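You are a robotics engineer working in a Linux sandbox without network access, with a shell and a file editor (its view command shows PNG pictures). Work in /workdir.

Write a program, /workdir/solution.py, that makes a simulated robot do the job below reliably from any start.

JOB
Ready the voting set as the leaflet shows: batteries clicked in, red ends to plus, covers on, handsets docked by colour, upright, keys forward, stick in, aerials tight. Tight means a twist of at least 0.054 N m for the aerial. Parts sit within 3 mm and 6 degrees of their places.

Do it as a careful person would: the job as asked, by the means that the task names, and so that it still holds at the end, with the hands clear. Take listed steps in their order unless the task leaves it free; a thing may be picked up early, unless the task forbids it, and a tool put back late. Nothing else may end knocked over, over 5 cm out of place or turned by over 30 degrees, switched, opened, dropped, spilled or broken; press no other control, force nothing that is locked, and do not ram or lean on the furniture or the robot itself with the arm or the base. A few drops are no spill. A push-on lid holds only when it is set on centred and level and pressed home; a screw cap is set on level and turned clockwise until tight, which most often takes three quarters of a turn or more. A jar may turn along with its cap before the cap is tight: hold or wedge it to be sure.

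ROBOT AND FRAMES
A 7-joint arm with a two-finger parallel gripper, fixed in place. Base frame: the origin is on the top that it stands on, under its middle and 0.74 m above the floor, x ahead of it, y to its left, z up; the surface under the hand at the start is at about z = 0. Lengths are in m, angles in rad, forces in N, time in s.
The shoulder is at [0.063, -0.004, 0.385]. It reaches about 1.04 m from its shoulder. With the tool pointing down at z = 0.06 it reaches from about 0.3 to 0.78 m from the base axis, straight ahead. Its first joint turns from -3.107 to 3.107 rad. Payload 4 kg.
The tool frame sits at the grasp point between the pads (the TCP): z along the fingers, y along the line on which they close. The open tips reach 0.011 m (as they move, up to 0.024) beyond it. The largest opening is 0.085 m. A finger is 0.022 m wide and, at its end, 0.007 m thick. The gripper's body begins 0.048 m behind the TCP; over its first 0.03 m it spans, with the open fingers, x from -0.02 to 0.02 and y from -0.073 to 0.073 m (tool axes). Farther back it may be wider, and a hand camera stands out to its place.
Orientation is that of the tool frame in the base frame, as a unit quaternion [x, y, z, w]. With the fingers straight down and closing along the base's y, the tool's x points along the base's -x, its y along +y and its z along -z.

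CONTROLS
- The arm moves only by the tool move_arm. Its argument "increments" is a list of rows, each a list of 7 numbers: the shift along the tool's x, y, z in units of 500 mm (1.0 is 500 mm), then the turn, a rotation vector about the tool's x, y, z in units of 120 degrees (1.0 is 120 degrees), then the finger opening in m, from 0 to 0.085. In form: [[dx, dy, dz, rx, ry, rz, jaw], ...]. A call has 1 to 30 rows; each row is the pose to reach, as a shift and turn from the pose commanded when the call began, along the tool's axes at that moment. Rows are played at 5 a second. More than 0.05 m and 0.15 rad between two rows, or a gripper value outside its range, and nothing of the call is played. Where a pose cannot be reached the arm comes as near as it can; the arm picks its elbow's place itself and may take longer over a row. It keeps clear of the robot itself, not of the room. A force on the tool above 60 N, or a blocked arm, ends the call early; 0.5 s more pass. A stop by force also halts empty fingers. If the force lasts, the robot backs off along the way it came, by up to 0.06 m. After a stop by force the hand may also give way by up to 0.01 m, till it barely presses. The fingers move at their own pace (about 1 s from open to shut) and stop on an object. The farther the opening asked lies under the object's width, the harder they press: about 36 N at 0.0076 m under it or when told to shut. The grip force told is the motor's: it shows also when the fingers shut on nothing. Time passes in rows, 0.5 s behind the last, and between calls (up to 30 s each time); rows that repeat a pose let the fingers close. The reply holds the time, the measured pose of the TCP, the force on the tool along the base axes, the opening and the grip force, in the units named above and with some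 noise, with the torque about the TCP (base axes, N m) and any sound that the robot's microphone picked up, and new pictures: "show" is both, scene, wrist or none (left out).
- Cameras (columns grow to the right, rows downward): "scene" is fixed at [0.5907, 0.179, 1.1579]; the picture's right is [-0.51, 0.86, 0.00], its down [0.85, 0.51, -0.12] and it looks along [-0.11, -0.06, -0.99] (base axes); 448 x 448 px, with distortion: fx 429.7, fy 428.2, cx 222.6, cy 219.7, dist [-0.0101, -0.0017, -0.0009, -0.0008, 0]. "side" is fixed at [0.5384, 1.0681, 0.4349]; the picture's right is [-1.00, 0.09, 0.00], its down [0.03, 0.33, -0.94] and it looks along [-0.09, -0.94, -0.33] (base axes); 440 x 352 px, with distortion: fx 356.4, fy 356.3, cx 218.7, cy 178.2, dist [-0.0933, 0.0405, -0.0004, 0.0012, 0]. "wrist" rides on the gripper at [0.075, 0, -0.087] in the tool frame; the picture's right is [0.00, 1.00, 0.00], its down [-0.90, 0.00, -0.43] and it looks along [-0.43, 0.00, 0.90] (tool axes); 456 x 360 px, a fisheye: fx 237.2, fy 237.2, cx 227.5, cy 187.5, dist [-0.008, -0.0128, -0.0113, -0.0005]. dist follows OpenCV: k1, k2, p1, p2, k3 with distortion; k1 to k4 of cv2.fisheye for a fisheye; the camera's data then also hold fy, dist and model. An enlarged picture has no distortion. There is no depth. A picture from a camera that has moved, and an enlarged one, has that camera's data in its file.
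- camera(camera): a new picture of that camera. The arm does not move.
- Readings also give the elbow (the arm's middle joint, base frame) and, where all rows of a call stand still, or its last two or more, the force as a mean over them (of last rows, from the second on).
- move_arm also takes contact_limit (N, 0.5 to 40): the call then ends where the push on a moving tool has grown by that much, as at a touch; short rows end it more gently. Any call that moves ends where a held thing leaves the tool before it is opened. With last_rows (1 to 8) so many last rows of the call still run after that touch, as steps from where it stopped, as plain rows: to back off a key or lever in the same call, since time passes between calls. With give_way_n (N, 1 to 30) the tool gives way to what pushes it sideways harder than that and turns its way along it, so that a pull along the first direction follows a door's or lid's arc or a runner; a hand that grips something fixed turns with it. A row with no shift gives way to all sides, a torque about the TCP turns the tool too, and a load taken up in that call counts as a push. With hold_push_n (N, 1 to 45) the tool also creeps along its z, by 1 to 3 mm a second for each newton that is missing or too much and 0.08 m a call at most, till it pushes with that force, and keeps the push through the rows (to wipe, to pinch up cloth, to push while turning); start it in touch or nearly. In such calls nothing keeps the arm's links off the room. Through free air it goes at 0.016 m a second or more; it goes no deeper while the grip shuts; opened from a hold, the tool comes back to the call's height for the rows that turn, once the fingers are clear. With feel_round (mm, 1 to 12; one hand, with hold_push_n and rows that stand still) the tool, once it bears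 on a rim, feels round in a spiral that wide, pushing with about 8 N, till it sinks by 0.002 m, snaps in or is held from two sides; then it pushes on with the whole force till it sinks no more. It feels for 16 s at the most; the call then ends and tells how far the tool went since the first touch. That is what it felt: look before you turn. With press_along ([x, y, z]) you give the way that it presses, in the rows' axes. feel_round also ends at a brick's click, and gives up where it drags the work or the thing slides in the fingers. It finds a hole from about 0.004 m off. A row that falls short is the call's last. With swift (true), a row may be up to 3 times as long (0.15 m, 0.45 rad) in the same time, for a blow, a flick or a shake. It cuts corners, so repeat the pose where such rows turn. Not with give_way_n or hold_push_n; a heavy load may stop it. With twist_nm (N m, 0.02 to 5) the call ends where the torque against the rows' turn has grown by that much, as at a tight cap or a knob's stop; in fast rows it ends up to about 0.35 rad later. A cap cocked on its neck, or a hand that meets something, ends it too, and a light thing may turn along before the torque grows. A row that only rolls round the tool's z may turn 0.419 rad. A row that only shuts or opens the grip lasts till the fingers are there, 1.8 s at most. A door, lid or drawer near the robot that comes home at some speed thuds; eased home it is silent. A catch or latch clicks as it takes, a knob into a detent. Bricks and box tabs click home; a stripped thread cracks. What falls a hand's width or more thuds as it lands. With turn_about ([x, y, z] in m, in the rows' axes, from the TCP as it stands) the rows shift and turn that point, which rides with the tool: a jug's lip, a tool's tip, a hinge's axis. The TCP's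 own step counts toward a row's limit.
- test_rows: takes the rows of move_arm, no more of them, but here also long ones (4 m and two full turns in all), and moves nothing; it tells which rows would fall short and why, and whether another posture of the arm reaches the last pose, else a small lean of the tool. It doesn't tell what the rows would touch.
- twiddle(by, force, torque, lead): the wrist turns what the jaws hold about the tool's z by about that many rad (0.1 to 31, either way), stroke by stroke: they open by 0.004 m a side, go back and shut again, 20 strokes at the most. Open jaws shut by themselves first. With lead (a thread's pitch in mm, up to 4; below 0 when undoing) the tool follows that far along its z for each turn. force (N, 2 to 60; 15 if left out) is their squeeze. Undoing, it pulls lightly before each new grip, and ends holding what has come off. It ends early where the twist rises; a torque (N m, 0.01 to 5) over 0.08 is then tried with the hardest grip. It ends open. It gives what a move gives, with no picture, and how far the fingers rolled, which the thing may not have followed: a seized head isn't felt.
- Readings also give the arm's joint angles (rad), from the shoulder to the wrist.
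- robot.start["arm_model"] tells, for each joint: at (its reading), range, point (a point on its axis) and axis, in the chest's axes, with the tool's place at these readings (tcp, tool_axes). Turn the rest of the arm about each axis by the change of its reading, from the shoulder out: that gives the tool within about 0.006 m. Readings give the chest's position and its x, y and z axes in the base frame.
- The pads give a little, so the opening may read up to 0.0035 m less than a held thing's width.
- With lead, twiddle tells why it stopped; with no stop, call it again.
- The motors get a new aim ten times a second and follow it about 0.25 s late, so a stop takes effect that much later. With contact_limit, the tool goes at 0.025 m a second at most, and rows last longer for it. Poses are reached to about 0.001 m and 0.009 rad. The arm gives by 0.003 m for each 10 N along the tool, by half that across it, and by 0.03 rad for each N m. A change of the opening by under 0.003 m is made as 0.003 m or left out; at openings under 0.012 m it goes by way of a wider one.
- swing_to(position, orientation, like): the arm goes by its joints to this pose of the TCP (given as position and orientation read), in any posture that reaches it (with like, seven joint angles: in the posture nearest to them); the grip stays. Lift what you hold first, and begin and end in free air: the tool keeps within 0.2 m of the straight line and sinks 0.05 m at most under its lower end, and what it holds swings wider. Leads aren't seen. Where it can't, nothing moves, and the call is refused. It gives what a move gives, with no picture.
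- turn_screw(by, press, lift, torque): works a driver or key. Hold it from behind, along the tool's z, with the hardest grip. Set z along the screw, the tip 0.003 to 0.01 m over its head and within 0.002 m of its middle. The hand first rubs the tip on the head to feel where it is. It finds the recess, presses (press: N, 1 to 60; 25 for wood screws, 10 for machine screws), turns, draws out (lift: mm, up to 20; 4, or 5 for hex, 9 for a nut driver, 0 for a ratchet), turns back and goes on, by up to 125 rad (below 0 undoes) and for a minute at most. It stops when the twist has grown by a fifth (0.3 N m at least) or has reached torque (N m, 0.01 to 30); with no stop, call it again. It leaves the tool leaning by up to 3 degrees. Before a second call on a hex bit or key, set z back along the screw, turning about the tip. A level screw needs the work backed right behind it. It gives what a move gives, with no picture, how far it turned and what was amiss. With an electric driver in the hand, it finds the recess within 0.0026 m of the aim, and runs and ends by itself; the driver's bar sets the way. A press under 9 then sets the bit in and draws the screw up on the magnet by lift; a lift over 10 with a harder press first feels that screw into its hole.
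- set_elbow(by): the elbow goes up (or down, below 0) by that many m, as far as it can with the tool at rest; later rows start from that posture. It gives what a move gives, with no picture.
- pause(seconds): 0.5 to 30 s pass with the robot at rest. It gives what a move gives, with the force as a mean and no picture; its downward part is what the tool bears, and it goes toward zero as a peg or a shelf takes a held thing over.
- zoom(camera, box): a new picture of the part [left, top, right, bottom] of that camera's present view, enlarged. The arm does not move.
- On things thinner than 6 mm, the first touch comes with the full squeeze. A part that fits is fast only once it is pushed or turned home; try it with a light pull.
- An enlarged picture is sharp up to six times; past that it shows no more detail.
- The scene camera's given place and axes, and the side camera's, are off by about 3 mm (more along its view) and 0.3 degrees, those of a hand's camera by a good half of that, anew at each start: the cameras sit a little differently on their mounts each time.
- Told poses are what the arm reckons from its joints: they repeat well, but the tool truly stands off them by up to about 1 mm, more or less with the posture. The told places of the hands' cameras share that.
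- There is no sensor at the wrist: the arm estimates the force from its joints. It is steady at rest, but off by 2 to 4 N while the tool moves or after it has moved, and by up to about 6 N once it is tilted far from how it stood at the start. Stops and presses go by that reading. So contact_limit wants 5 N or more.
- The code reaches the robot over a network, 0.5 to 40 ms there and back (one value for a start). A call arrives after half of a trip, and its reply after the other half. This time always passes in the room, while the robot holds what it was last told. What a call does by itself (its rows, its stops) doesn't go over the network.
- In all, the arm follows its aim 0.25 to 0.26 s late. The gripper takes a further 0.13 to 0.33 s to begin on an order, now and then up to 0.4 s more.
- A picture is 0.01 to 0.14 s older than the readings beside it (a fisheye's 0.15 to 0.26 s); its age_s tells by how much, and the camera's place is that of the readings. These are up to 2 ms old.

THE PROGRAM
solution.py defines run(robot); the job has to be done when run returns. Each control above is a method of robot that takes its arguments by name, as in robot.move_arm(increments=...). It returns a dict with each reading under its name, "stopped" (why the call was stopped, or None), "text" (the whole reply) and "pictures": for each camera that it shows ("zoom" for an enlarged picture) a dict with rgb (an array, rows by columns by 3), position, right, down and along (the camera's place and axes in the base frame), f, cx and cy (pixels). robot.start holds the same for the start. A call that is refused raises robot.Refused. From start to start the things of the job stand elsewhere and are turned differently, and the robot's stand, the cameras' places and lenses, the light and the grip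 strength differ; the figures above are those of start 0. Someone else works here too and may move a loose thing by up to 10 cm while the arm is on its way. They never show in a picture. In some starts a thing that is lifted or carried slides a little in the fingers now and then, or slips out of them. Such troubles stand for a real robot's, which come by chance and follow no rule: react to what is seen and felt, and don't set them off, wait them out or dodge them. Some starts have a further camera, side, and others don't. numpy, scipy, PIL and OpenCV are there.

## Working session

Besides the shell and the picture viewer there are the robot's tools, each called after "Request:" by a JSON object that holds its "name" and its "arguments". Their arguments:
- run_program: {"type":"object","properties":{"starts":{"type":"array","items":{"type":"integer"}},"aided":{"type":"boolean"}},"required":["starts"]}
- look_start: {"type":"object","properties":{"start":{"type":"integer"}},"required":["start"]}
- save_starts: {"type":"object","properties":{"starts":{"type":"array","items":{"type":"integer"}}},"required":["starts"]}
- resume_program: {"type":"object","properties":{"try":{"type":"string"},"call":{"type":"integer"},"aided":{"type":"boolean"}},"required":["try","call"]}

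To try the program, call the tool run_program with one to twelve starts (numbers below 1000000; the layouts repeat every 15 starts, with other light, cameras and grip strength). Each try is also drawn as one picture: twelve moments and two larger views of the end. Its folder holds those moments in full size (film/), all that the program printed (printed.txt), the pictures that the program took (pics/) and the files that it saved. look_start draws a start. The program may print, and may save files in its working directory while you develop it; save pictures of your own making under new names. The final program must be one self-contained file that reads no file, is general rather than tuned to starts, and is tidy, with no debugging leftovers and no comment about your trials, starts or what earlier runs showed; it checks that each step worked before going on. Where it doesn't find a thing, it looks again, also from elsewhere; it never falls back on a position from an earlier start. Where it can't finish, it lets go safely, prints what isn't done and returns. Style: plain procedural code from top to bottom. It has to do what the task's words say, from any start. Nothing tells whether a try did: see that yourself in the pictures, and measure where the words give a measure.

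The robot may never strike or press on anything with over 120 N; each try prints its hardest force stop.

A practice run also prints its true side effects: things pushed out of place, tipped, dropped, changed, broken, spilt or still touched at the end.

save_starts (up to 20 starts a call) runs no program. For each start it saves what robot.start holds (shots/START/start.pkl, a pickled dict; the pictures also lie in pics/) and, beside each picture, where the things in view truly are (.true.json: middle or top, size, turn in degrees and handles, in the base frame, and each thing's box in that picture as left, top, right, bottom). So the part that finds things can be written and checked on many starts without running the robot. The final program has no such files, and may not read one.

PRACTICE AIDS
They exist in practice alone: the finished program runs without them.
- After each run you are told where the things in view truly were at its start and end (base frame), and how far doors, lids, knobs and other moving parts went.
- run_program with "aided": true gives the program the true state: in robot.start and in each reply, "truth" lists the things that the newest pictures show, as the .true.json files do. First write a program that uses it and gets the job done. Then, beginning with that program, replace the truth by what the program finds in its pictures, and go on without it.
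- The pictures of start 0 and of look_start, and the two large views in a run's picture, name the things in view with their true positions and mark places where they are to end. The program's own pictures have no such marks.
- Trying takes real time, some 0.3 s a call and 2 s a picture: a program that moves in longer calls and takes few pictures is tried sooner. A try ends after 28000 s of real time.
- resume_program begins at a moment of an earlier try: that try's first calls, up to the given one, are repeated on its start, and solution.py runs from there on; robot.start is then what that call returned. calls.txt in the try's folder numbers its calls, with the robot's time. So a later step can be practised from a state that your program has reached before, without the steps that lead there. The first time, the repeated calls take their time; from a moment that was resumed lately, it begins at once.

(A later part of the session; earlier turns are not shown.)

```bash
cd /workdir/dev && cat p6_looking.py
```

```text
# ---------------------------------------------------------------- finding things

SURE = {"leaflet": 0.55, "dock": 0.7, "handset": 0.68, "cover": 0.72, "battery": 0.55, "rack": 0.45, "holder": 0.42,
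        "stick": 0.55, "aerial": 0.55}
WIDE_REACHES = (7, 4, 2.5, 2)
CLOSE_REACHES = (20, 12) + WIDE_REACHES


def layers_of(pic, name):
    layers = [(pic, shape_of(name), PAINT.get(world[name]["kind"], world[name]["colour"]))]
    return layers + [(pic, DOCK_MARKS, "bright"), (pic, DOCK_SLOTS, "dark")] if name == "dock" else layers


def robot_shape(q):
    """The outline of the arm in a posture, and of its stand."""
    (tool,), (points,), _ = forward(q[None])
    shape = [(points[[1, 3]], 0.06), (points[[3, 5]], 0.06), (np.array([points[5], apply(tool, -0.1 * Z)]), 0.052)]
    shape += placed(fingers(bot["width"]) + [box(30, 105, -50, 50, -185, -80), box(-70, -30, -20, 20, -130, -80)], tool)
    return shape + [(apply(T, grid((-1, 1), (-1, 1), (-1, 1)) * half), 0.0) for T, half in STAND[:3]]


def scene_picture(raw):
    pic = prepared(raw)
    pic["pose"] = moved(pic["pose"], bot["scene error"])
    hide(pic, robot_shape(bot["joints"]), 2)
    return pic


def hand_picture(raw):
    pic = prepared(raw, bot["gain"], bot["mount error"])
    if raw.get("model") == "fisheye":
        rows, columns = np.indices(pic["seen"].shape)
        pic["seen"] *= np.hypot(columns - pic["cx"], rows - pic["cy"]) < 0.97 * pic["f"]
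    hide(pic, placed(fingers(bot["width"]), bot["tool"]), 4)
    return pic


def wide_view():
    rest()
    return hand_picture(bot["robot"].camera(camera="wrist")["pictures"]["wrist"])


def close_up(points):
    """An enlarged picture of these points from the hand's camera."""
    rest()
    view = dict(bot["robot"].start["pictures"]["wrist"], pose=bot["tool"] @ CAMERA_MOUNT)
    uv = project(view, points)
    middle, half = (uv.min(0) + uv.max(0)) / 2, np.clip(np.ptp(uv, axis=0).max() / 2 + 14, 30, 150)
    size = np.array(view["rgb"].shape[1::-1])
    middle = np.clip(middle, half, size - half)
    frame = [int(v) for v in (*(middle - half), *(middle + half))]
    return hand_picture(bot["robot"].zoom(camera="wrist", box=frame)["pictures"]["zoom"])


def from_above(pics):
    """Joins pictures taken from one point into an evenly lit view of the table from straight above."""
    eye, pitch = pics[0]["pose"][:3, 3], 0.0015
    xs, ys = np.meshgrid(np.arange(-0.3, 1.1, pitch), np.arange(0.8, -0.8, -pitch))
    ground = np.dstack([xs, ys, np.zeros_like(xs)])
    total, cover, seen = 0, 0, 0
    for pic in pics:
        uv = project(pic, ground)
        total = total + sample(pic["rgb"].astype(np.float32), uv)
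        cover = cover + sample(np.ones_like(pic["seen"]), uv)
        seen = seen + sample(pic["seen"], uv)
    rgb = total / np.maximum(cover, 0.01)[..., None]
    view = dict(position=eye, right=X, down=-Y, along=-Z, f=eye[2] / pitch, rgb=rgb,
                cx=(eye[0] + 0.3) / pitch, cy=(0.8 - eye[1]) / pitch)
    gain = white_balance(rgb * (seen > 0.99)[..., None])
    wood = presence(prepared(view, gain), "table") * (seen > 0.99)
    light, weight = (cv2.GaussianBlur(cv2.resize(m, None, fx=0.1, fy=0.1, interpolation=cv2.INTER_AREA), (0, 0), 3)
                     for m in (rgb * np.float32(gain) * wood[..., None], wood))
    light = cv2.resize((light + 0.01 * WOOD) / (weight[..., None] + 0.01), rgb.shape[1::-1])
    pic = prepared(view, gain * WOOD / light)
    pic["seen"] = (seen > 0.99).astype(np.float32)
    pic["table"] = np.zeros_like(pic["seen"])
    wood = cv2.morphologyEx((wood > 0.5).astype(np.uint8), cv2.MORPH_OPEN, disc(4))
    count, labels, stats, _ = cv2.connectedComponentsWithStats(wood)
    if count > 1:
        large = 1 + np.flatnonzero(stats[1:, 4] > 0.1 * stats[1:, 4].max())
        cv2.fillConvexPoly(pic["table"], cv2.convexHull(cv2.findNonZero(np.isin(labels, large).astype(np.uint8))), 1)
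    return pic


def spots_on(pic, mask, step):
    """Points of the table's plane, a step apart, that a mask of the picture covers."""
    spots = grid(np.arange(-0.25, 1.05, step), np.arange(-0.75, 0.75, step), (0,))
    return spots[sample(mask, project(pic, spots)) > 0.5]


def spots_round(T, floor, radius, step):
    span = np.arange(-radius, radius + 1e-6, step)
    return grid(span + T[0, 3], span + T[1, 3], (floor,))


def in_front(pic, name):
    return np.min(apply(inverse(pic["pose"]), body_of(name)[0][0])[:, 2]) > 0.01


def shade(pic, name):
    """A copy of the picture without what stands in front of a thing or could be taken for it."""
    pic, thing = dict(pic), world[name]
    eye, spread = pic["pose"][:3, 3], np.linspace(-1, 1, 5)
    targets = apply(thing["pose"], grid(spread, spread, (-1, 1)) * HALF[thing["kind"]])
    rays = (eye + np.linspace(0.2, 0.96, 30)[:, None, None] * (targets - eye)).reshape(1, -1, 3)
    for other, near in world.items():
        if other in (name, thing["on"], "leaflet") or near["pose"] is None or near["on"] in names("handset"):
            continue
        if not in_front(pic, other):
            continue
        if (other == bot["holds"] or near["on"] == name or near["colour"] == thing["colour"] and other != "dock"
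                or distance(rays, 0.002, [(near["pose"], HALF[near["kind"]])])[0] < 0):
            hide(pic, body_of(other), 3)
    return pic


def find(pic, name, spots, reaches=(4, 2.5, 2), leniency=1.0):
    """Where, among the spots, the picture shows a thing resting as it last did; None if nowhere."""
    thing = world[name]
    kind = thing["kind"]
    T, score = search(pic, kind, thing["colour"], attitude(thing["last"]), spots)
    if score < SURE[kind] * leniency:
        return None
    if kind == "leaflet":
        return fit(layers_of(pic, name), T, (0.02, 0.02, 0, 0, 0, 0.1), reaches=(16, 10, 6, 3))[0]
    T = fit(layers_of(pic, name)[:1], T, (0.005, 0.005, 0, 0, 0, 0.1), reaches=reaches)[0]
    twin = pose(turn(Z, np.pi)[:3, :3] @ T[:3, :3], T[:3, 3])
    if thing["last"] is None:
        return max(T, twin, key=lambda D: stripes(pic, D).max(1).sum()) if kind == "dock" else T
    return T if kind == "battery" else min(T, twin, key=lambda option: gap(option, thing["last"])[1])


def stripes(pic, dock):
    """How much of each colour (rows) shows on the stripe before each slot (columns)."""
    points = np.array([apply(dock, grid(np.arange(-18, 19, 6) + x, (-46, -42), (22,)) * MM) for x in SLOTS])
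    return np.array([level_of(pic, presence(pic, colour), points)[0] for colour in COLOURS])


def first_sight(pic, name, T):
    """Notes what a thing that is seen for the first time tells: the colours of the slots, the holder's load."""
    world[name]["pose"] = T
    if name == "dock":
        levels = stripes(pic, T)
        order = max(itertools.permutations(range(3)), key=lambda order: levels[range(3), order].sum())
        bot["slots"] = {colour: SLOTS[k] * MM for colour, k in zip(COLOURS, order)}
    if name == "holder":
        put("stick", T @ shift(0, 0, 0.024), "holder")
        for aerial, x in zip(names("aerial"), (-0.05, 0.05)):
            put(aerial, T @ shift(x, 0, 0.0385), "holder")


def spot(whole, wanted):
    """Looks for the wanted things in a view from above, first where they were; returns those that it does not show."""
    pic, missing = dict(whole), list(wanted)

    def settle_on(name, T):
        put(name, T)
        missing.remove(name)
        for member in family(name):
            hide(pic, body_of(member))

    for name, thing in world.items():
        if thing["pose"] is not None and not any(name in family(other) for other in wanted):
            hide(pic, body_of(name))
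    for name in wanted:
        thing, last, step = world[name], world[name]["last"], search_step(world[name]["kind"])
        if last is not None and not thing["unsure"] and not thing["odd"]:
            T = find(pic, name, spots_round(last, 0, step, step), leniency=0.6)
            if T is not None:
                settle_on(name, last if gap(T, last)[0] < 0.006 and gap(T, last)[1] < 0.15 else T)
    for name in missing:
        forget(name)
    for name in list(missing):
        thing = world[name]
        if thing["last"] is None or thing["kind"] not in RESTS:
            T = find(pic, name, spots_on(pic, pic["table"], search_step(thing["kind"])))
            if T is not None and thing["last"] is None:
                first_sight(pic, name, T)
        else:
            T = fallen_pose([whole], name, spots_on(whole, whole["table"] * whole["seen"], 0.005))
            thing["unsure"] |= T is not None
        if T is not None:
            settle_on(name, T)
    return missing


def park(points):
    """Lifts the arm to where it hides the fewest of these points from the scene camera."""
    view = prepared(bot["robot"].start["pictures"]["scene"])
    uv = project(view, points)
    goals = [flat(0.06, 0, 0, a) @ hand_down((0.32, 0, 0.45), 0) for a in np.arange(-120, 61, 15) * DEG]
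    q, cost = postures(goals)
    cost += [np.mean(sample(draw(view, robot_shape(posture)), uv)) * 100 for posture in q]
    k = np.argmin(cost + 1.5 * np.abs(q[:, 0] - bot["joints"][0]))
    travel(goals[k], q[k])
    rest()


def scene_view():
    rows, columns = bot["robot"].start["pictures"]["scene"]["rgb"].shape[:2]
    tiles = [[x, y, x + columns // 2 + 4, y + rows // 2 + 4] for x in (0, columns // 2 - 4) for y in (0, rows // 2 - 4)]
    return from_above([scene_picture(bot["robot"].zoom(camera="scene", box=tile)["pictures"]["zoom"]) for tile in tiles])


def survey():
    """Finds all that stands on its own: with the scene camera and the arm aside, then from the hand."""
    wanted = [name for name, thing in world.items() if thing["on"] is None and name != bot["holds"]
              and (thing["last"] is not None or thing["kind"] not in ("stick", "aerial"))
              and (name != "leaflet" or thing["pose"] is None)]
    unseen = bot["table"]
    for _ in range(2):
        park(unseen)
        pic = scene_view()
        inner = spots_on(pic, cv2.erode(pic["table"], disc(50)), 0.02)
        bot["table"] = np.unique(np.vstack([bot["table"], inner]), axis=0)
        unseen = np.vstack([bot["table"][:1], spots_on(pic, pic["table"] * (1 - pic["seen"]), 0.02)])
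        wanted = spot(pic, wanted)
        if not wanted:
            break
    last = next((world[name]["last"] for name in wanted if world[name]["last"] is not None), bot["tool"])
    views = [flat(0.06, 0, 0, a) @ hand_down((r, 0, 0.26), 0, pitch)
             for a in np.arange(-100, 101, 40) * DEG for r, pitch in ((0.34, 0), (0.66, 25 * DEG))]
    views = [hand_down((*last[:2, 3], 0.24), a * 120 * DEG) for a in range(3)] + views
    for view in sorted(views, key=lambda T: gap(T, last)[0]) if wanted else ():
        (q,), (cost,) = passable([[view, view]], hand_balls(0.085) + [0, 0, 0, 0.03], obstacles())
        if wanted and cost < np.inf and np.linalg.norm(bot["table"][:, :2] - view[:2, 3], axis=1).min() < 0.1:
            travel(view, q)
            wanted = spot(from_above([wide_view()]), wanted)
    for name, thing in world.items():
        if thing["unsure"] and thing["pose"] is not None:
            examine(name)


def look_around():
    """Checks that the things near the hand are where they were, and follows any that has been moved."""
    wide = wide_view()
    for name, thing in world.items():
        if thing["pose"] is None or thing["on"] or thing["odd"] or name in (bot["holds"], "leaflet"):
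            continue
        T, kind = thing["pose"], thing["kind"]
        if distance(bot["tool"][None, None, :3, 3], 0, [(T, HALF[kind])])[0] > 0.2:
            continue
        pic, floor, how, step = shade(wide, name), extent(name)[0], attitude(T), search_step(kind)
        top = grid(np.linspace(-0.8, 0.8, 5), (-0.6, 0, 0.6), (0.5,)) * (np.abs(how[:3, :3]) @ HALF[kind])
        bare, seen = level_of(pic, presence(pic, "table"), apply(T @ inverse(how), top))
        if seen < 0.25:
            continue
        near, share = fit(layers_of(pic, name)[:1], T, (0.003, 0.003, 0, 0, 0, 0.03), reaches=WIDE_REACHES)
        if share > 0.65 and bare < 0.5 or kind in ("rack", "holder"):
            if share > 0.65 and seen > 0.95:
                put(name, near)
            continue
        found = find(pic, name, spots_round(T, floor, 3 * step, step), WIDE_REACHES)
        if found is None and bare > 0.5:
            found = find(pic, name, spots_round(T, 0, 0.12, step), WIDE_REACHES)
            if found is None:
                lost(name, "is no longer where it was")
        if found is not None and (bare > 0.5 or fit(layers_of(pic, name)[:1], found, [0] * 6, reaches=(2,))[1] > share):
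            put(name, found)


def top_mark(pic, name, T):
    """How clearly a handset in this pose shows the marks of its top: keys, cover seams, red ends or plus signs."""
    def levels(colour, xs, ys, z):
        points = np.array([apply(T, grid((x,), ys, (z,)) * MM) for x in xs])
        found, seen = level_of(pic, likeness(pic, colour), points)
        return found if seen.min() > 0.3 else found * np.nan

    cells = [world[other]["seat"][1, 3] / MM for other in family(name) if world[other]["kind"] == "battery"]
    eye = unit(apply(inverse(T), pic["pose"][:3, 3]))
    if eye[2] < 0:
        return sum(levels("dark", xs, (-19, 19), -11.5).max() for xs in ((-30, -29), (54, 55)))
    if model_of(name) == "handset":
        return sum(levels("dark", x + np.arange(-1, 1.1, 0.2), range(-20, 21, 2), 11.5).max() for x in (-30.2, 36.2))
    if cells:
        return levels("red", (21, 23), [y + side for y in cells for side in (-2, 0, 2)], 6.5).max()
    if eye[2] < 0.83:
        return np.nan
    xs = np.arange(11.3, 17.4, 0.4)
    arms = [(0, (-11.4, -6.4, 6.4, 11.4)), (-2.6, (-8.9, 8.9)), (2.6, (-8.9, 8.9))]
    return np.min([levels("pale", xs + x, ys, -6.5) for x, ys in arms], 0).max()


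def close_reaches(pic, T):
    return np.geomspace(np.clip(0.003 * pic["f"] / gap(pic["pose"], T)[0], 12, 35), 2, 7)


def on_bay(pic, name, T):
    """A handset's pose refined on the dark floor and the print of its empty cells, where they show."""
    eye, pic = apply(inverse(T), pic["pose"][:3, 3]) / MM, dict(pic)
    cells = [other for other in family(name) if world[other]["kind"] == "battery"]
    if model_of(name) != "open handset" or len(cells) == 2 or eye[2] < 0.6 * np.linalg.norm(eye):
        return T
    for other in cells:
        hide(pic, placed(SHAPES["battery"], T @ world[other]["seat"]), 6)
    rim = eye[:2] + (np.array([(-23, -17), (29, 17)]) - eye[:2]) * (eye[2] + 6.5) / (eye[2] - 4)
    (x0, y0), (x1, y1) = np.clip(rim, (-22, -16), (28, 16))
    layers = [(pic, [box(x0, x1, y0, y1, -6.5, -6.5)], "dark"), (pic, CELL_PRINT, "bright")]
    fitted, share = fit(layers, T, (0.002, 0.0005, 0, 0, 0, 0.005), T, close_reaches(pic, T))
    return fitted if share > 0.5 else T


def right_way_round(pic, name, T):
    """A handset's pose, turned end for end if its marks say so."""
    thing, twin = world[name], T @ turn(Z, np.pi)
    lead = top_mark(pic, name, T) - top_mark(pic, name, twin)
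    needed = 0.3 if thing["top known"] else 0.15 if model_of(name) == "open handset" else 0.05
    thing["top known"] |= abs(lead) > needed
    return fit(layers_of(pic, name), twin, (0.002, 0.002, 0.0003, 0, 0, 0.02))[0] if lead < -needed else T


def best_fit(pic, name, starts, slack, axes=LEVEL):
    """The best of the fits from these poses to an enlarged picture; None if none is good."""
    best, needed = None, 0.35
    for start in starts:
        T, share = fit(layers_of(pic, name), start, slack, axes, close_reaches(pic, start))
        if share > needed:
            best, needed = T, share + 0.06
        needed = max(needed, 0.55)
        if needed > 0.9:
            break
    return best


def locate(name, near=None):
    """Measures a resting thing, or the part of it near a point, in an enlarged picture."""
    thing = world[name]
    if thing["pose"] is None:
        trouble(f"the {name} has not been found")
    T, half = thing["pose"], HALF[thing["kind"]]
    points = apply(T, grid((-1, 1), (-1, 1), (-1, 1)) * (half + 0.003))
    if near is not None:
        points = apply(T, np.clip(apply(inverse(T), near) + grid((-0.07, 0.07), (-0.07, 0.07), (0,)), -half, half))
    pic = shade(close_up(points), name)
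    lean = 0.02 * (thing["kind"] == "aerial" and stands(name))
    starts = [moved(T, v) for v in sorted(grid((0, -4, 4), (0, -4, 4), (0,)) * MM, key=np.linalg.norm)]
    T = best_fit(pic, name, starts, (0.004, 0.004, 0.0006, lean, lean, 0.05))
    if T is None:
        lost(name, "does not show clearly")
    if thing["kind"] == "handset":
        T = on_bay(pic, name, right_way_round(pic, name, T))
    put(name, T, thing["on"])


def regard():
    """Measures how the held thing sits between the pads, in which it can slide and pivot; tells whether it shows."""
    name, tool = bot["holds"], bot["tool"]
    pic = shade(close_up(np.vstack([part for part, _ in body_of(name)])), name)
    starts = [tool @ shift(x * MM, 0, z * MM + 0.015) @ turn(Y, pitch * DEG) @ shift(z=-0.015) @ bot["held"]
              for x, z, pitch in sorted(grid((0, -4, 4, -9, 9), (0, 5), (0, -12, 12)), key=np.linalg.norm)]
    T = best_fit(pic, name, starts, (0.004, 0.0003, 0.002, 0.004, 0.12, 0.004), tool)
    if T is not None:
        bot["held"] = inverse(tool) @ T
        put(name, T)
    return T is not None


def calibrate():
    """Over bare table, takes the hand camera's colour cast and, from the finger pads, its true seat."""
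    spots = free_spots("stick")
    if not spots:
        trouble("there is no free place on the table")
    travel(hand_down(spots[0] + 0.15 * Z, np.arctan2(spots[0][1], spots[0][0] - 0.06)))
    set_jaw(0.085)
    bot["gain"] = white_balance(wide_view()["rgb"])
    pads, eye = [pad(bot["width"], 1), pad(bot["width"], -1)], CAMERA_MOUNT[:3, 3]
    pic = close_up(apply(bot["tool"], np.vstack([points for points, _ in pads])))
    pic.update(pose=CAMERA_MOUNT, seen=np.ones_like(pic["seen"]))
    hide(pic, finger_backs(bot["width"]), 4)
    T, share = fit([(pic, placed(pads, shift(*-eye)), "dark")], shift(*eye), [0.003] * 3 + [0.005] * 3,
                   reaches=CLOSE_REACHES)
    if share > 0.4:
        bot["mount error"] = inverse(CAMERA_MOUNT) @ inverse(T @ shift(*-eye)) @ CAMERA_MOUNT


def align_scene():
    """Takes the scene camera's error from where the hand's camera finds the dock."""
    before = world["dock"]["pose"]
    views = [before @ hand_down((0, 0, 0.25), a * 90 * DEG, 15 * DEG) for a in range(4)]
    q, cost = passable([[view, view] for view in views], hand_balls(0.085) + [0, 0, 0, 0.01], obstacles())
    if cost.min() < np.inf:
        travel(views[cost.argmin()], q[cost.argmin()])
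        pic = wide_view()
        T = find(pic, "dock", spots_round(before, 0, 0.03, 0.015), WIDE_REACHES)
        if T is not None and gap(T, before)[0] < 0.025:
            bot["scene error"] = T[:3, 3] - before[:3, 3]
            for name, thing in world.items():
                if thing["on"] is None and thing["pose"] is not None:
                    put(name, moved(thing["pose"], bot["scene error"]))
```

```bash
cd /workdir/dev && cat p7_handling.py
```

```text
# ---------------------------------------------------------------- handling

RISE = 0.06


def is_at(goal):
    length, angle = gap(bot["tool"], goal)
    return length < 0.025 and angle < 0.3


def take(name, planner):
    """Picks a thing up as the planner says, after a look from just above it; returns the plan, if there is one."""
    for looks in range(5):
        plan = planner()
        if plan is None:
            return None
        if looks and is_at(plan["hover"]):
            break
        set_jaw(min(bot["jaw"], plan["opening"]))
        travel(plan["hover"], plan["q"])
        set_jaw(plan["opening"])
        look_around()
        if not world[name]["odd"]:
            locate(name)
    else:
        trouble(f"the {name} does not stay where it was seen")
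    set_jaw(plan["opening"])
    glide(plan["hover"])
    bot["misses"].append(plan["tool"])
    if not approach(plan["tool"] @ shift(z=0 if world[name]["odd"] else -0.002)):
        lost(name, "could not be reached: the hand met something")
    if bot["stopped"]:
        nudge(0.001 * Z)
    else:
        settle(plan["tool"], 0.015 * Z)
    held = inverse(bot["tool"]) @ world[name]["pose"]
    set_jaw(plan["width"] - 0.009)
    play([LEVEL])
    if abs(bot["width"] - plan["width"]) > 0.0035:
        set_jaw(plan["opening"])
        glide(plan["hover"])
        lost(name, "was not between the fingers")
    bot["misses"].pop()
    held[1, 3] = 0
    bot.update({"holds": name, "held": held, "held width": bot["width"]})
    world[name].update(odd=False, home=False)
    start = bot["tool"]
    for v in plan["way"]:
        glide(moved(start, v), stride=0.015)
    return plan


def present_grasp():
    return dict(held=bot["held"], width=bot["held width"], q=bot["joints"], cost=0)


def line_up(goals, target=None):
    """Carries what is held over the handiest of its goals, measures it and the target there; returns that goal."""
    name = bot["holds"]
    skip = family(name) + (family(target) if target in names("handset") else [])
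    for looks in range(5):
        plan = best_pair([present_grasp()], goals(), obstacles(skip), RISE)
        if plan is None:
            trouble(f"the {name} cannot be brought to its place in this grip")
        hover = moved(plan["goal"] @ inverse(bot["held"]), RISE * Z)
        if looks and is_at(hover):
            return plan["goal"]
        travel(hover, plan["goal_q"])
        world[name]["unsure"] = not regard()
        if target and world[name]["unsure"]:
            trouble(f"the {name} has moved in the fingers")
        look_around()
        if target:
            locate(target, plan["goal"][:3, 3])
    trouble(f"the place for the {name} does not stay where it was seen")


def press(level, force, step=0.001):
    """Pushes the tool down to a height, a force or a click, yielding sideways; returns the height reached."""
    start, base, snaps, sent = bot["tool"], bot["force"], bot["snaps"], np.zeros(3)
    for _ in range(40):
        load = bot["force"] - base
        if bot["tool"][2, 3] < level + 0.0005 or load[2] >= force:
            break
        clicked = bot["snaps"] > snaps
        down = min(step, max(0.001, bot["tool"][2, 3] - level))
        v = np.r_[np.round(load[:2] / 4) * MM, -down]
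        sent += v
        if nudge(v) or clicked:
            break
    reached = bot["tool"][2, 3]
    strained = bot["tool"][:3, 3] - start[:3, 3] - sent
    if strained[2] > 0.003:
        nudge(0.8 * strained, stride=0.01)
    return reached


def foot():
    """The middle of the held thing's underside, in the tool frame."""
    name = bot["holds"]
    return apply(inverse(bot["tool"]), (*world[name]["pose"][:2, 3], extent(name)[0]))


def lower_to(goal, above):
    """Brings the held thing exactly over a pose; returns the tool's height for that pose."""
    tool = goal @ inverse(bot["held"])
    if bot["tool"][2, 3] > tool[2, 3] + above + 0.01:
        glide(moved(tool, (bot["tool"][2, 3] - tool[2, 3]) * Z))
        if not approach(moved(tool, (above + 0.002) * Z)):
            trouble(f"the {bot['holds']} met something on its way down")
    settle(moved(tool, above * Z), foot())
    return tool[2, 3]


def feel_in(goal, depth, width=0.0):
    """Lowers the held thing into an opening; where it lands on the rim, feels round that wide for the way in."""
    level = lower_to(goal, depth + 0.002)
    if press(level, 3.5) > level + 0.45 * depth and width:
        play([LEVEL] * 5, hold_push_n=4, feel_round=width)
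    if bot["tool"][2, 3] > level + 0.45 * depth:
        nudge(0.03 * Z, stride=0.01)
        trouble(f"the {bot['holds']} does not go in")


def tuck_in(goal, ahead):
    """Lowers the held thing into a recess front end first, slides it against the end wall and levels it.

    The light handset is pushed along a little by that; returns how far.
    """
    length, _, thickness = HALF[world[bot["holds"]]["kind"]]
    edge = goal[:3, 3] + length * ahead - thickness * Z
    tilted = shift(*edge) @ turn(np.cross(Z, ahead), 7 * DEG) @ shift(*-edge) @ goal
    feel_in(moved(tilted, -0.0025 * ahead), 0.0035)
    glide(moved(tilted, 0.002 * ahead) @ inverse(bot["held"]), stride=0.001)
    glide(moved(goal, 0.0045 * ahead) @ inverse(bot["held"]), stride=0.001)
    return shift(*(world[bot["holds"]]["pose"] - goal)[:2, 3] - 0.0007 * ahead[:2])


def let_go(play_room=0.008):
    name, bot["holds"] = bot["holds"], None
    set_jaw(bot["width"] + 2 * play_room)
    return name


def set_down(goal):
    """Sets what is held down on the table and lifts the hand clear."""
    name = bot["holds"]

    def if_free():
        free = room(goal, thing_balls(world[name]["kind"]), obstacles(family(name)))[0]
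        return [(goal, 0)] if free > 0.008 else []

    line_up(if_free)
    tool = goal @ inverse(bot["held"])
    glide(moved(tool, (bot["tool"][2, 3] - tool[2, 3]) * Z))
    if not glide(moved(tool, 0.005 * Z), stride=0.005, contact_limit=8):
        settle(moved(tool, 0.003 * Z), foot())
        press(tool[2, 3] - 0.016, 3)
    astray = abs(bot["tool"][2, 3] - tool[2, 3]) > 0.004
    let_go()
    put(name, pose(goal[:3, :3], (*world[name]["pose"][:2, 3], goal[2, 3])))
    back_off()
    if astray or world[name]["unsure"]:
        lost(name, "was not held as it seemed")


def move_aside(name, rests=None, depth=2, next_grip=None):
    """Takes a thing to a free and handy place: in several steps if it has to be tipped, after moving what blocks it."""
    T = world[name]["pose"]
    rests = rests or [attitude(T)]

    def planner(without=()):
        options = open_grasps(name, grasps(name), obstacles(family(name) + list(without)))
        return plan_aside(name, options, rests, next_grip)

    plan = take(name, planner)
    if plan:
        set_down(plan["goal"])
        return
    grips = [inverse(grasp["tool"]) @ T for grasp in sorted(grasps(name), key=lambda grasp: grasp["cost"])]
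    grips = [held for held in grips if can_rest(held, rests)]
    if depth and grips and not any(np.allclose(how[2], attitude(T)[2]) for how in rests):
        move_aside(name, next_grip=grips[0])
        move_aside(name, rests, depth=0)
        return
    halfway = [how for how in RESTS[world[name]["kind"]] if abs(how[2] @ rests[0][2]) + abs(how[2] @ attitude(T)[2]) < 0.5]
    if depth > 1 and halfway and not grips:
        move_aside(name, halfway, depth=1)
        move_aside(name, rests, depth=1)
        return
    loose = [other for other, thing in world.items() if thing["kind"] in RESTS and other != name
             and thing["pose"] is not None and gap(thing["pose"], T)[0] < 0.16
             and (thing["kind"] == "handset" or not thing["home"])]
    loose.sort(key=lambda other: gap(world[other]["pose"], T)[0])
    for group in [[other] for other in loose] + [loose[:k] for k in range(2, len(loose) + 1)]:
        if depth and planner([member for other in group for member in family(other)]):
            for other in group:
                move_aside(other, depth=0)
            move_aside(name, rests, 0, next_grip)
            return
    lost(name, "lies where the hand cannot get at it")


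def take_for(name, suits, goals, skip=()):
    """Picks a thing up in a grip that suits one of its goals; tells whether there is such a grip."""
    def planner():
        options = open_grasps(name, [grasp for grasp in grasps(name) if suits(grasp)], obstacles(family(name)))
        return best_pair(options, goals(), obstacles(family(name) + list(skip)), RISE)

    return take(name, planner) is not None


def press_home(point, travel_left):
    """Presses on a point with the closed finger tips, until a click or as hard as a fit can need."""
    tool = hand_down(point + tip_reach(0) * Z, yaw_of(bot["tool"]))
    glide(moved(bot["tool"], max(0, tool[2, 3] + 0.012 - bot["tool"][2, 3]) * Z))
    set_jaw(0)
    glide(moved(tool, 0.008 * Z))
    settle(moved(tool, 0.003 * Z), tip_reach(0) * Z)
    press(tool[2, 3] - travel_left - 0.004, 47, 0.003)
    nudge((tool[2, 3] + 0.045 - bot["tool"][2, 3]) * Z)


def back_off():
    """Draws the hand up, or back along the fingers, whichever way is clearer."""
    balls, boxes = load_balls(), obstacles(family(bot["holds"]))
    if min(room(bot["tool"], balls, boxes)[0], height(bot["tool"], balls)[0]) < 0.02:
        ways = [0.06 * Z, -0.06 * bot["tool"][:3, 2]]
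        free = [room([moved(bot["tool"], v * k) for k in (0.3, 0.6, 1)], balls, boxes) for v in ways]
        nudge(ways[np.argmax(np.sum(free, 1))], stride=0.012)


def free_hand():
    """Sets down whatever the hand still holds."""
    back_off()
    if bot["holds"]:
        name = bot["holds"]
        plan = plan_aside(name, [present_grasp()], RESTS[world[name]["kind"]])
        if plan is None:
            trouble(f"there is no place to set the {name} down")
        set_down(plan["goal"])
```

```bash
cd /workdir/dev && cat p8_job.py; cat tail_dev.py
```

```text
# ---------------------------------------------------------------- the job

def straight(grasp):
    return grasp["pitch"] == 0 and grasp["offset"] == 0


def need(*wanted):
    for name in wanted:
        if world[name]["pose"] is None:
            trouble(f"the {name} has not been found")


def cells(handset, sides=(-1, 1)):
    """The poses of a handset's empty cells; the red end points to the plus mark, at the top."""
    filled = [world[name]["seat"][1, 3] for name in family(handset) if world[name]["kind"] == "battery"]
    return [(world[handset]["pose"] @ shift(0.003, side * 0.009, 0), 0) for side in sides
            if not any(side * y > 0 for y in filled)]


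def over(handset):
    """The handiest pose of the hand above a handset's bay, its posture and its cost."""
    paths = [[world[handset]["pose"] @ hand_down((0.003, 0, z), a) for z in (0.085, 0.025)] for a in (0, np.pi)]
    q, cost = passable(paths, hand_balls(0.066), obstacles(family(handset)))
    k = np.argmin(cost + 0.05 * np.abs(q - bot["joints"]).max(1))
    return paths[k][0], q[k], cost[k]


def look_into(handset):
    hover, q, cost = over(handset)
    if cost == np.inf:
        trouble(f"the hand cannot get over the {handset}")
    set_jaw(min(bot["jaw"], 0.066))
    travel(hover, q)
    look_around()
    locate(handset)


def lay_ready(handset):
    """Sees that a handset lies on its keys where batteries and cover can be set in from above."""
    need(handset)
    if world[handset]["pose"][2, 2] < 0.9 or over(handset)[2] > 0.8:
        move_aside(handset, [LEVEL])
    if not world[handset]["top known"]:
        look_into(handset)


def click_battery(name, handset, cell):
    """Presses home a battery that lies loose in a cell."""
    snaps = bot["snaps"]
    put(name, moved(cell, 0.004 * Z))
    press_home(cell[:3, 3] + 0.0114 * Z, 0.004)
    if bot["snaps"] == snaps:
        world[name]["balked"] += 1
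        lost(name, "did not click in")
    put(name, cell, handset)
    world[name].update(home=True, odd=False)


def fit_battery(handset, count):
    if 2 - len(cells(handset)) >= count:
        return
    lay_ready(handset)
    loose = [name for name in names("battery") if not world[name]["home"] and world[name]["pose"] is not None]
    if not loose:
        trouble("no further battery has been found")
    loose.sort(key=lambda name: gap(world[name]["pose"], world[handset]["pose"])[0])

    def goals():
        return [(moved(cell, 0.008 * Z), cost) for cell, cost in cells(handset)]

    def suits(grasp):
        return straight(grasp) and grasp["width"] < 0.02

    if not any(take_for(name, suits, goals, family(handset)) for name in loose if not stands(name)):
        name = next((name for name in loose if open_grasps(name, grasps(name), obstacles([name]))), loose[0])
        move_aside(name, [LEVEL])
        if not take_for(name, suits, goals, family(handset)):
            trouble(f"the {name} cannot be brought to the {handset}")
    goal = line_up(goals, handset)
    if not world[handset]["top known"]:
        trouble(f"the plus marks in the {handset} do not show")
    pushed = tuck_in(goal, -goal[:3, 0])
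    press(bot["tool"][2, 3] - 0.003, 2)
    put(handset, pushed @ world[handset]["pose"])
    click_battery(let_go(0.003), handset, moved(pushed @ goal, -0.008 * Z))


def fit_cover(colour):
    name, handset = f"{colour} cover", f"{colour} handset"
    if world[name]["home"]:
        return
    lay_ready(handset)
    need(name)

    def goals():
        return [(world[handset]["pose"] @ flat(0.003, 0, 0.0135, a), 0) for a in (0, np.pi)]

    def suits(grasp):
        return straight(grasp) and grasp["width"] < 0.06

    if world[name]["pose"][2, 2] < 0.9 or not take_for(name, suits, goals, family(handset)):
        move_aside(name, [LEVEL])
        if not take_for(name, suits, goals, family(handset)):
            trouble(f"the {name} cannot be brought to its handset")
    goal = line_up(goals, handset)
    snaps = bot["snaps"]
    pushed = tuck_in(goal, goal[:3, 0] * np.sign(goal[:3, 0] @ bot["tool"][:3, 0]))
    press(bot["tool"][2, 3] - 0.007, 4)
    put(handset, pushed @ world[handset]["pose"])
    let_go()
    press_home(apply(pushed, goal[:3, 3]), 0.002)
    if bot["snaps"] == snaps:
        lost(name, "did not click on")
    put(name, moved(pushed @ goal, -0.0072 * Z), handset)
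    world[name]["home"] = True


def draw_dock_near():
    """Slides the dock a little, by the wall of its middle slot, if a stud is too far for the upright hand."""
    def reach(dock):
        return np.linalg.norm(apply(dock, STUDS)[:, :2] - bot["points"][1, :2], axis=1).max()

    need("dock", *names("handset"))
    if reach(world["dock"]["pose"]) < 0.716 or len(family("dock")) > 1:
        return
    steps = np.arange(-36, 37, 4) * MM
    moves = sorted(grid(steps, steps, np.arange(-12, 13, 4) * DEG), key=lambda move: np.linalg.norm(move * (1, 1, 0.12)))
    moves = [flat(x, y, 0, a) for x, y, a in moves if np.hypot(x, y) < 0.037]
    grips = [hand_down((0, -0.0442, 0.008 + tip_reach(0.0316)), a) for a in (0, np.pi)]
    dock = world["dock"]["pose"]
    moves = [move for move in moves if reach(dock @ move) < 0.71]
    move = next((move for move in moves if room(dock @ move, thing_balls("dock"), obstacles(["dock"]))[0] > 0.006), None)
    if move is None:
        move_aside(min(names("handset"), key=lambda name: gap(world[name]["pose"], dock)[0]), [UPRIGHT])
        trouble("there was no room to draw the dock nearer")
    paths = [[dock @ shift(z=0.07) @ grip, dock @ grip, dock @ move @ grip] for grip in grips]
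    q, cost = passable(paths, hand_balls(0.044), obstacles(["dock"]))
    if cost.min() == np.inf:
        trouble("the hand cannot get at the dock")
    grip = grips[cost.argmin()]
    set_jaw(0.044)
    travel(paths[cost.argmin()][0], q[cost.argmin()])
    look_around()
    locate("dock", dock[:3, 3])
    dock = world["dock"]["pose"]
    glide(dock @ shift(z=0.05) @ grip)
    if not approach(dock @ grip):
        trouble("the hand met something at the dock")
    set_jaw(0.028)
    glide(dock @ move @ grip, stride=0.003, contact_limit=20)
    put("dock", levelled(pose(bot["tool"][:3, :3], (*bot["tool"][:2, 3], (dock @ grip)[2, 3])) @ inverse(grip)))
    set_jaw(0.044)
    nudge(0.07 * Z, stride=0.015)
    locate("dock", dock[:3, 3])


def slot(colour):
    """The pose of a docked handset: upright, with its keys toward the stripe."""
    return world["dock"]["pose"] @ flat(bot["slots"][colour], -0.0161, 0.0605, -90 * DEG) @ UPRIGHT


def dock_handset(colour):
    name = f"{colour} handset"
    if world[name]["home"]:
        return
    need(name, "dock")

    def goals():
        return [(moved(slot(colour), 0.018 * Z), 0)]

    def suits(grasp):
        return straight(grasp) and grasp["width"] > 0.04

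    if world[name]["pose"][2, 0] < 0.9 or not take_for(name, suits, goals):
        move_aside(name, [UPRIGHT])
        if not take_for(name, suits, goals):
            trouble(f"the {name} cannot be brought to the dock")
    lower_to(line_up(goals, "dock"), 0.02)
    locate("dock", slot(colour)[:3, 3])
    feel_in(goals()[0][0], 0.006, 3)
    level = (slot(colour) @ inverse(bot["held"]))[2, 3]
    if press(level - 0.004, 10, 0.002) > level + 0.004:
        nudge(0.03 * Z, stride=0.005)
        trouble(f"the {name} sticks in its slot")
    let_go(0.005)
    put(name, slot(colour), "dock")
    world[name]["home"] = True
    nudge(0.055 * Z, stride=0.015)


def plug_stick():
    name = "stick"
    if world[name]["home"]:
        return
    need(name, "dock")

    def goals():
        return [(world["dock"]["pose"] @ flat(0.04, 0.04, 0.0415, a), 0) for a in (0, np.pi)]

    def suits(grasp):
        return abs(grasp["pitch"]) < 0.3 and grasp["width"] > 0.015

    if world[name]["pose"][2, 2] < 0.9 or not take_for(name, suits, goals):
        move_aside(name, [LEVEL])
        if not take_for(name, suits, goals):
            trouble("the stick cannot be brought to its port")
    goal = line_up(goals, "dock")
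    lower_to(goal, 0.02)
    locate("dock", goal[:3, 3])
    goal = min(goals(), key=lambda option: gap(option[0], goal)[1])[0]
    snaps = bot["snaps"]
    feel_in(goal, 0.0035, 2.5)
    press(bot["tool"][2, 3] - 0.008, 20, 0.002)
    let_go(0.005)
    put(name, goal, "dock")
    if bot["snaps"] == snaps:
        press_home(goal[:3, 3] + 0.0225 * Z, 0.005)
    else:
        nudge(0.05 * Z, stride=0.015)
    if bot["snaps"] == snaps:
        lost(name, "did not click in")
    put(name, moved(goal, -0.0058 * Z), "dock")
    world[name]["home"] = True


def twiddle(by, torque):
    """Turns the aerial between the fingers; returns how far they rolled and why they stopped."""
    reply = note(bot["robot"].twiddle(by=by, force=25, torque=torque, lead=float(np.sign(by))))
    bot["jaw"] = bot["width"]
    return abs(float(reply["text"].split("fingers rolled:")[1].split()[0])), reply["stopped"] or ""


def screw_aerial(stud):
    if any(world[name]["home"] and world[name]["seat"][:2, 3] @ stud[:2] > 0 for name in names("aerial")):
        return
    need("dock")
    loose = [name for name in names("aerial") if not world[name]["home"] and world[name]["pose"] is not None]
    if not loose:
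        trouble("no further aerial has been found")
    name = min(loose, key=lambda name: np.linalg.norm(world[name]["pose"][:2, 3]))

    def goals():
        return [(world["dock"]["pose"] @ flat(*stud + 0.0515 * Z, a * DEG), 0) for a in range(0, 360, 45)]

    if world[name]["pose"][2, 2] < 0.9 or not take_for(name, straight, goals):
        move_aside(name, [LEVEL])
        if not take_for(name, straight, goals):
            trouble(f"the {name} cannot be brought to its stud")
    goal = line_up(goals, "dock")
    lower_to(goal, 0.02)
    locate("dock", goal[:3, 3])
    goal = min(goals(), key=lambda option: gap(option[0], goal)[1])[0]
    feel_in(goal, 0.003, 2.5)
    level = (goal @ inverse(bot["held"]))[2, 3]
    if press(level - 0.004, 3) < level - 0.003:
        nudge(0.03 * Z, stride=0.01)
        trouble(f"the {name} misses its stud")
    bot["holds"] = None
    turned, stops, why = 0.0, 0, ""
    while stops < 2 and turned < 40 and "nothing" not in why:
        rolled, why = twiddle(15, 0.1 if stops else 0.08)
        turned += rolled + 0.2
        stops = 0 if "twist" not in why else 1 + stops * (rolled < 0.5)
    if stops < 2 or turned < 15:
        if "nothing" not in why:
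            twiddle(-min(turned + 3, 31), 0.3)
        set_jaw(0.002)
        bot["holds"] = name
        nudge(0.03 * Z, stride=0.005, contact_limit=10)
        trouble(f"the {name} does not screw on")
    set_jaw(0.024)
    put(name, moved(goal, -0.0045 * Z), "dock")
    world[name]["home"] = True
    nudge(0.055 * Z, stride=0.015)


def put_right():
    """Clicks in or leaves what has fallen into its place, and sets down on the table what else lies awry."""
    for name in sorted((name for name in world if world[name]["odd"] and world[name]["pose"] is not None),
                       key=lambda name: -extent(name)[1]):
        thing = world[name]
        for handset in names("handset") if thing["kind"] == "battery" and thing["balked"] < 2 else ():
            for k, (cell, _) in enumerate(cells(handset) if world[handset]["pose"] is not None else ()):
                off = inverse(cell) @ thing["pose"]
                if np.linalg.norm(off[:3, 3] - 0.004 * Z) < 0.005 and off[0, 0] > 0.98 and thing["odd"]:
                    look_into(handset)
                    click_battery(name, handset, cells(handset)[k][0])
        if thing["kind"] == "handset" and world[f"{thing['colour']} cover"]["home"] and world["dock"]["pose"] is not None:
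            if np.all(np.less(gap(thing["pose"], slot(thing["colour"])), (0.004, 0.15))):
                put(name, slot(thing["colour"]), "dock")
                thing.update(home=True, odd=False)
        if thing["odd"]:
            move_aside(name)


def get_ready():
    if not bot["calibrated"]:
        need("dock", "leaflet")
        calibrate()
        align_scene()
        bot["calibrated"] = True


def work():
    """Goes through the steps; after trouble it frees the hand, looks again and takes up what is not done."""
    steps = [("finding the things", get_ready)]
    steps += [(f"batteries in the {colour} handset", fit_battery, f"{colour} handset", count)
              for colour in COLOURS for count in (1, 2)]
    steps += [(f"the {colour} cover", fit_cover, colour) for colour in COLOURS]
    steps += [("bringing the dock within reach", draw_dock_near)]
    steps += [(f"docking the {colour} handset", dock_handset, colour) for colour in COLOURS]
    steps += [("the stick", plug_stick), ("the left aerial", screw_aerial, STUDS[0]),
              ("the right aerial", screw_aerial, STUDS[1])]
    left, setbacks = steps, []
    while left and setbacks.count(len(left)) < 8:
        try:
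            free_hand()
            survey()
            put_right()
            for k, (_, step, *arguments) in enumerate(steps):
                left = steps[k:] if len(steps) - k < len(left) else left
                step(*arguments)
            left = []
        except (RuntimeError, bot["robot"].Refused) as why:
            print(f"{left[0][0]}: {why}")
            setbacks.append(len(left))
    return [step[0] for step in left]


def finish():
    """Leaves the hand empty and clear of the things."""
    try:
        free_hand()
        park(bot["table"])
    except (RuntimeError, bot["robot"].Refused) as why:
        print(f"clearing the hand: {why}")
        if bot["holds"]:
            nudge(-bot["tool"][2, 3] * Z, stride=0.005, contact_limit=6)
            let_go()
            back_off()


def run(robot):
    world.clear()
    bot.clear()
    bot.update({"robot": robot, "holds": None, "snaps": 0, "misses": [], "jaw": 0.085, "gain": np.ones(3),
                "mount error": LEVEL, "scene error": np.zeros(3), "calibrated": False})
    note(robot.start)
    read_arm_model(robot.start)
    add("leaflet", "leaflet", "print")
    add("dock", "dock", "dark")
    for kind, colour in itertools.product(("handset", "cover"), COLOURS):
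        add(f"{colour} {kind}", kind, colour)
    for number in range(1, 7):
        add(f"battery {number}", "battery", "yellow")
    for name in ("rack", "holder", "stick", "aerial 1", "aerial 2"):
        add(name, name.split()[0], PAINT[name.split()[0]])
    first = from_above([scene_picture(robot.start["pictures"]["scene"])])
    bot["table"] = spots_on(first, cv2.erode(first["table"], disc(50)), 0.02)
    nudge(max(0.45 - bot["tool"][2, 3], 0) * Z)
    left = work()
    finish()
    print("Not done: " + "; ".join(dict.fromkeys(left)) if left else "The voting set is ready.")


# ================================================================ development logging
import pickle, traceback, time, functools
_log = open("log.txt", "w")
_state = {"depth": 0, "n": 0, "clock": 0, "calls": 0}


def log(*a):
    _log.write(f"{_state['clock']:7.1f} c{_state['calls']:<4d} " + " " * _state["depth"] + " ".join(str(x) for x in a) + "\n")
    _log.flush()


def show(T):
    return "None" if T is None else "[" + " ".join(f"{v:.1f}" for v in np.r_[T[:3, 3] * 1000, rotvec(T) / DEG]) + "]"


def _brief(v):
    if isinstance(v, np.ndarray):
        return show(v) if v.shape == (4, 4) else str(np.round(v, 4).tolist()) if v.size < 8 else "arr"
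        return "{" + " ".join(f"{k}={v[k]:.3f}" for k in ("pitch", "offset", "width", "opening", "cost", "total") if k in v) + "}"
    if isinstance(v, float):
        return f"{v:.4f}"
    return "fn" if callable(v) else "list" if isinstance(v, list) and v and not isinstance(v[0], str) else str(v)


def _trace(name, result=True):
    inner = globals()[name]

    def outer(*a, **k):
        log(name, *map(_brief, a))
        _state["depth"] += 1
        try:
            r = inner(*a, **k)
            if r is not None and result:
                log("->", _brief(r))
            return r
        finally:
            _state["depth"] -= 1
    globals()[name] = outer


for _n in ("survey take line_up press feel_in set_down move_aside press_home "
           "calibrate trouble let_go examine").split() + _EXTRA:
    _trace(_n)
_note = note


def note(reply, still=False):
    _state["clock"] = reply["clock"]
    _note(reply, still)
    heard = [l for l in reply["text"].split("\n") if l.startswith(("heard", "fingers rolled"))]
    if reply["stopped"] or heard:
        log("!!", (reply["stopped"] or "")[:110], heard, "z", round(reply["position"][2] * 1000, 1), "F", reply["force"], "w", reply["width"])
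    _all.write(f"{reply['clock']} c{_state['calls']} {show(bot['tool'])} F {reply['force']} M {reply['torque']} w {reply['width']} {reply['grip_force']} q {reply['joint angles']}\n")
    return reply


_all = open("all.txt", "w")
_fit = fit
_fits = []


def fit(layers, T, slack, axes=LEVEL, reaches=(12, 7, 4, 2.5, 2)):
    T2, share = _fit(layers, T, slack, axes, reaches)
    _fits.append((layers[0][0], [l[1:] for l in layers], T, T2, share))
    del _fits[:-60]
    return T2, share


def _draw_fit(what, name):
    if not _fits:
        return
    now = world[name]["pose"] if name else None
    pic, layers, T, T2, share = next((f for f in _fits if f[3] is now), max(_fits, key=lambda f: f[4]))
    _state["n"] += 1
    im = np.clip(pic["image"] * (0.6 + 0.4 * pic["seen"][..., None]), 0, 255).astype(np.uint8)
    for shape, _ in layers:
        s, n, b = outline(pic, shape, T2)
        for u in project(pic, apply(T2, s)) + n * b[:, None] if len(s) else ():
            cv2.circle(im, tuple(int(v) for v in np.round(np.clip(u, -999, 999) * 8)), 5, (255, 0, 255), -1, cv2.LINE_AA, 3)
    cv2.imwrite(f"f{_state['n']:03d}.jpg", im[..., ::-1])
    pickle.dump(({k: v for k, v in pic.items() if k not in ("image", "hsv", "maps")}, name, _fits[0][2], bot["gain"], bot["tool"]), _pics)
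    log(f"{what} f{_state['n']:03d}", name, "d", show(inverse(_fits[0][2]) @ T2), f"share {share:.2f}", "at", show(T2))


_pics = open("fits.pkl", "wb")


def _watch(fn):
    inner = globals()[fn]

    def outer(*a, **k):
        name = a[0] if a else bot["holds"]
        _fits.clear()
        try:
            return inner(*a, **k)
        finally:
            _draw_fit(fn, name)
    globals()[fn] = outer


for _n in ("regard", "locate", "calibrate"):
    _watch(_n)
_spot = spot


def spot(pic, wanted):
    r = _spot(pic, wanted)
    _state["n"] += 1
    im = np.clip(pic["image"] * (0.6 + 0.4 * pic["seen"][..., None]), 0, 255).astype(np.uint8)
    for name, thing in world.items():
        if thing["pose"] is not None and name not in r:
            for P, _ in body_of(name):
                cv2.polylines(im, [cv2.convexHull(project(pic, P).astype(np.int32))], True, (255, 0, 255), 1)
    cv2.imwrite(f"f{_state['n']:03d}.jpg", im[100:-100, 100:, ::-1])
    log(f"overview f{_state['n']:03d}")
    return r


_look_around = look_around


def look_around():
    before = {n: t["pose"] for n, t in world.items()}
    _look_around()
    for n, T in before.items():
        if T is not None and not world[n]["on"] and (gap(T, world[n]["pose"])[0] > 0.004 or gap(T, world[n]["pose"])[1] > 0.08):
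            log("moved", n, show(inverse(T) @ world[n]["pose"]))


_low_way = low_way


def low_way(goal, q):
    t0 = time.process_time()
    way = _low_way(goal, q)
    if way is None:
        log("NO LOW WAY", show(bot["tool"]), show(goal))
    else:
        P = np.array(way)[:, :3, 3]
        log("low way len %.2f top %.3f %.1fs" % (np.linalg.norm(np.diff(P, axis=0), axis=1).sum(), P[:, 2].max(), time.process_time() - t0), "q", np.round(q, 2).tolist())
    return way


_follow = follow


def follow(way):
    r = _follow(way)
    log("followed", "miss %.4f" % gap(bot["tool"], way[-1])[0], "q", np.round(bot["joints"], 2).tolist())
    return r


_top_mark = top_mark


def top_mark(pic, name, T):
    r = _top_mark(pic, name, T)
    _state["marks"] = _state.get("marks", []) + [r]
    if len(_state["marks"]) == 2:
        log("top lead %.2f" % (_state["marks"][0] - r))
        _state["marks"] = []
    return r


_fallen_pose = fallen_pose
_falls = open("falls.pkl", "wb")


def fallen_pose(pics, name, spots):
    state = pickle.dumps(({k: v for k, v in bot.items() if k != "robot"}, world))
    t0 = time.process_time()
    T = _fallen_pose(pics, name, spots)
    _state["n"] += 1
    ims = []
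    for pic in pics:
        im = np.clip(pic["image"] * (0.6 + 0.4 * pic["seen"][..., None]), 0, 255).astype(np.uint8)
        if T is not None:
            for P, _ in placed(SHAPES[world[name]["kind"]], T):
                cv2.polylines(im, [cv2.convexHull(project(pic, P).astype(np.int32))], True, (255, 0, 255), 1)
            for k, c in ((0, (255, 0, 0)), (2, (0, 255, 255))):
                a, b = project(pic, apply(T, [(0, 0, 0), np.eye(3)[k] * 0.02])).astype(int)
                cv2.line(im, tuple(map(int, a)), tuple(map(int, b)), c, 1)
            if len(pics) == 1 and "table" in pic:
                u, v = np.clip(project(pic, T[:3, 3]).astype(int), 100, 830)
                im = im[v - 100:v + 100, u - 100:u + 100]
        ims.append(cv2.resize(im, (500, 500)))
    cv2.imwrite(f"f{_state['n']:03d}.jpg", np.hstack(ims)[..., ::-1])
    truth = [t for t in _state.get("truth", []) if world[name]["kind"] in t["name"] and (world[name]["colour"] not in COLOURS or world[name]["colour"] in t["name"])]
    near = (T if T is not None else world[name]["last"])[:3, 3]
    truth = min(truth, key=lambda t: np.linalg.norm(t["centre"] - near)) if truth else None
    log(f"fallen f{_state['n']:03d}", name, show(T), "yaw %.0f tilt %.0f" % (yaw_of(T) / DEG, np.arccos(np.clip(T[2, 2], -1, 1)) / DEG) if T is not None else "",
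        "truth", truth and (truth["centre"], truth["yaw"], truth["tilt"]), "%.1fs" % (time.process_time() - t0))
    pickle.dump(([{k: (v.astype(np.float16) if k in ("image", "seen") else v) for k, v in pic.items() if k not in ("hsv", "maps", "rgb", "table")} for pic in pics], name, spots.astype(np.float32), state, truth), _falls)
    _falls.flush()
    return T


class _Robot:
    def __init__(self, robot):
        self._robot, self.Refused, self.start = robot, robot.Refused, robot.start

    def __getattr__(self, name):
        def call(**k):
            if name in ("move_arm", "swing_to", "twiddle"):
                pickle.dump(({k: v for k, v in bot.items() if k != "robot"}, world), _states.setdefault("f", open("states.pkl", "wb")) if "f" not in _states else _states["f"])
                pickle.dump(_state["calls"], _states["f"])
            _state["calls"] += 1
            try:
                reply = getattr(self._robot, name)(**k)
                if reply.get("truth"):
                    t = reply["truth"]
                    t = t if isinstance(t, list) else t.get("things", t)
                    _state["truth"] = t + [o for o in _state.get("truth", []) if o["name"] not in [n["name"] for n in t]]
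                return reply
            except self.Refused as e:
                log("REFUSED", name, str(e)[:200])
                raise
        return call


_states = {}
_run = run


def run(robot):
    try:
        if robot.start["clock"] == 0:
            pickle.dump(robot.start, open("start.pkl", "wb"))
            _run(_Robot(robot))
        else:
            _resume(_Robot(robot))
    except Exception:
        log(traceback.format_exc())
        print("CRASH", traceback.format_exc()[-300:])
    log("end")
    _all.close()
    _pics.close()
    _falls.close()


def _restore(robot, folder, call, skip_survey=True):
    import glob, os
    folder = glob.glob("/workdir/runs/" + folder + "*")[0]
    f = open(folder + "/states.pkl", "rb")
    while True:
        try:
            s, c = pickle.load(f), pickle.load(f)
        except Exception:
            break
        if c > call:
            break
        state = s
    bot.update(state[0]); world.update(state[1])
    bot["robot"] = robot
    bot.update({"calibrated": True}); bot.setdefault("misses", [])
    global survey
    if skip_survey:
        real = survey

        def survey():
            global survey
            survey = real
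    for t in world.values():
        t.setdefault("odd", False), t.setdefault("unsure", False), t.setdefault("top known", False), t.setdefault("balked", 0)
    _state["calls"] = call
    now = robot.start
    path = folder + "/start.pkl"
    robot.start = pickle.load(open(path if os.path.exists(path) else "/workdir/shots/%s/start.pkl" % folder.split("start")[-1], "rb"))
    pickle.dump(robot.start, open("start.pkl", "wb"))
    if "position" in now:
        note(now)
```

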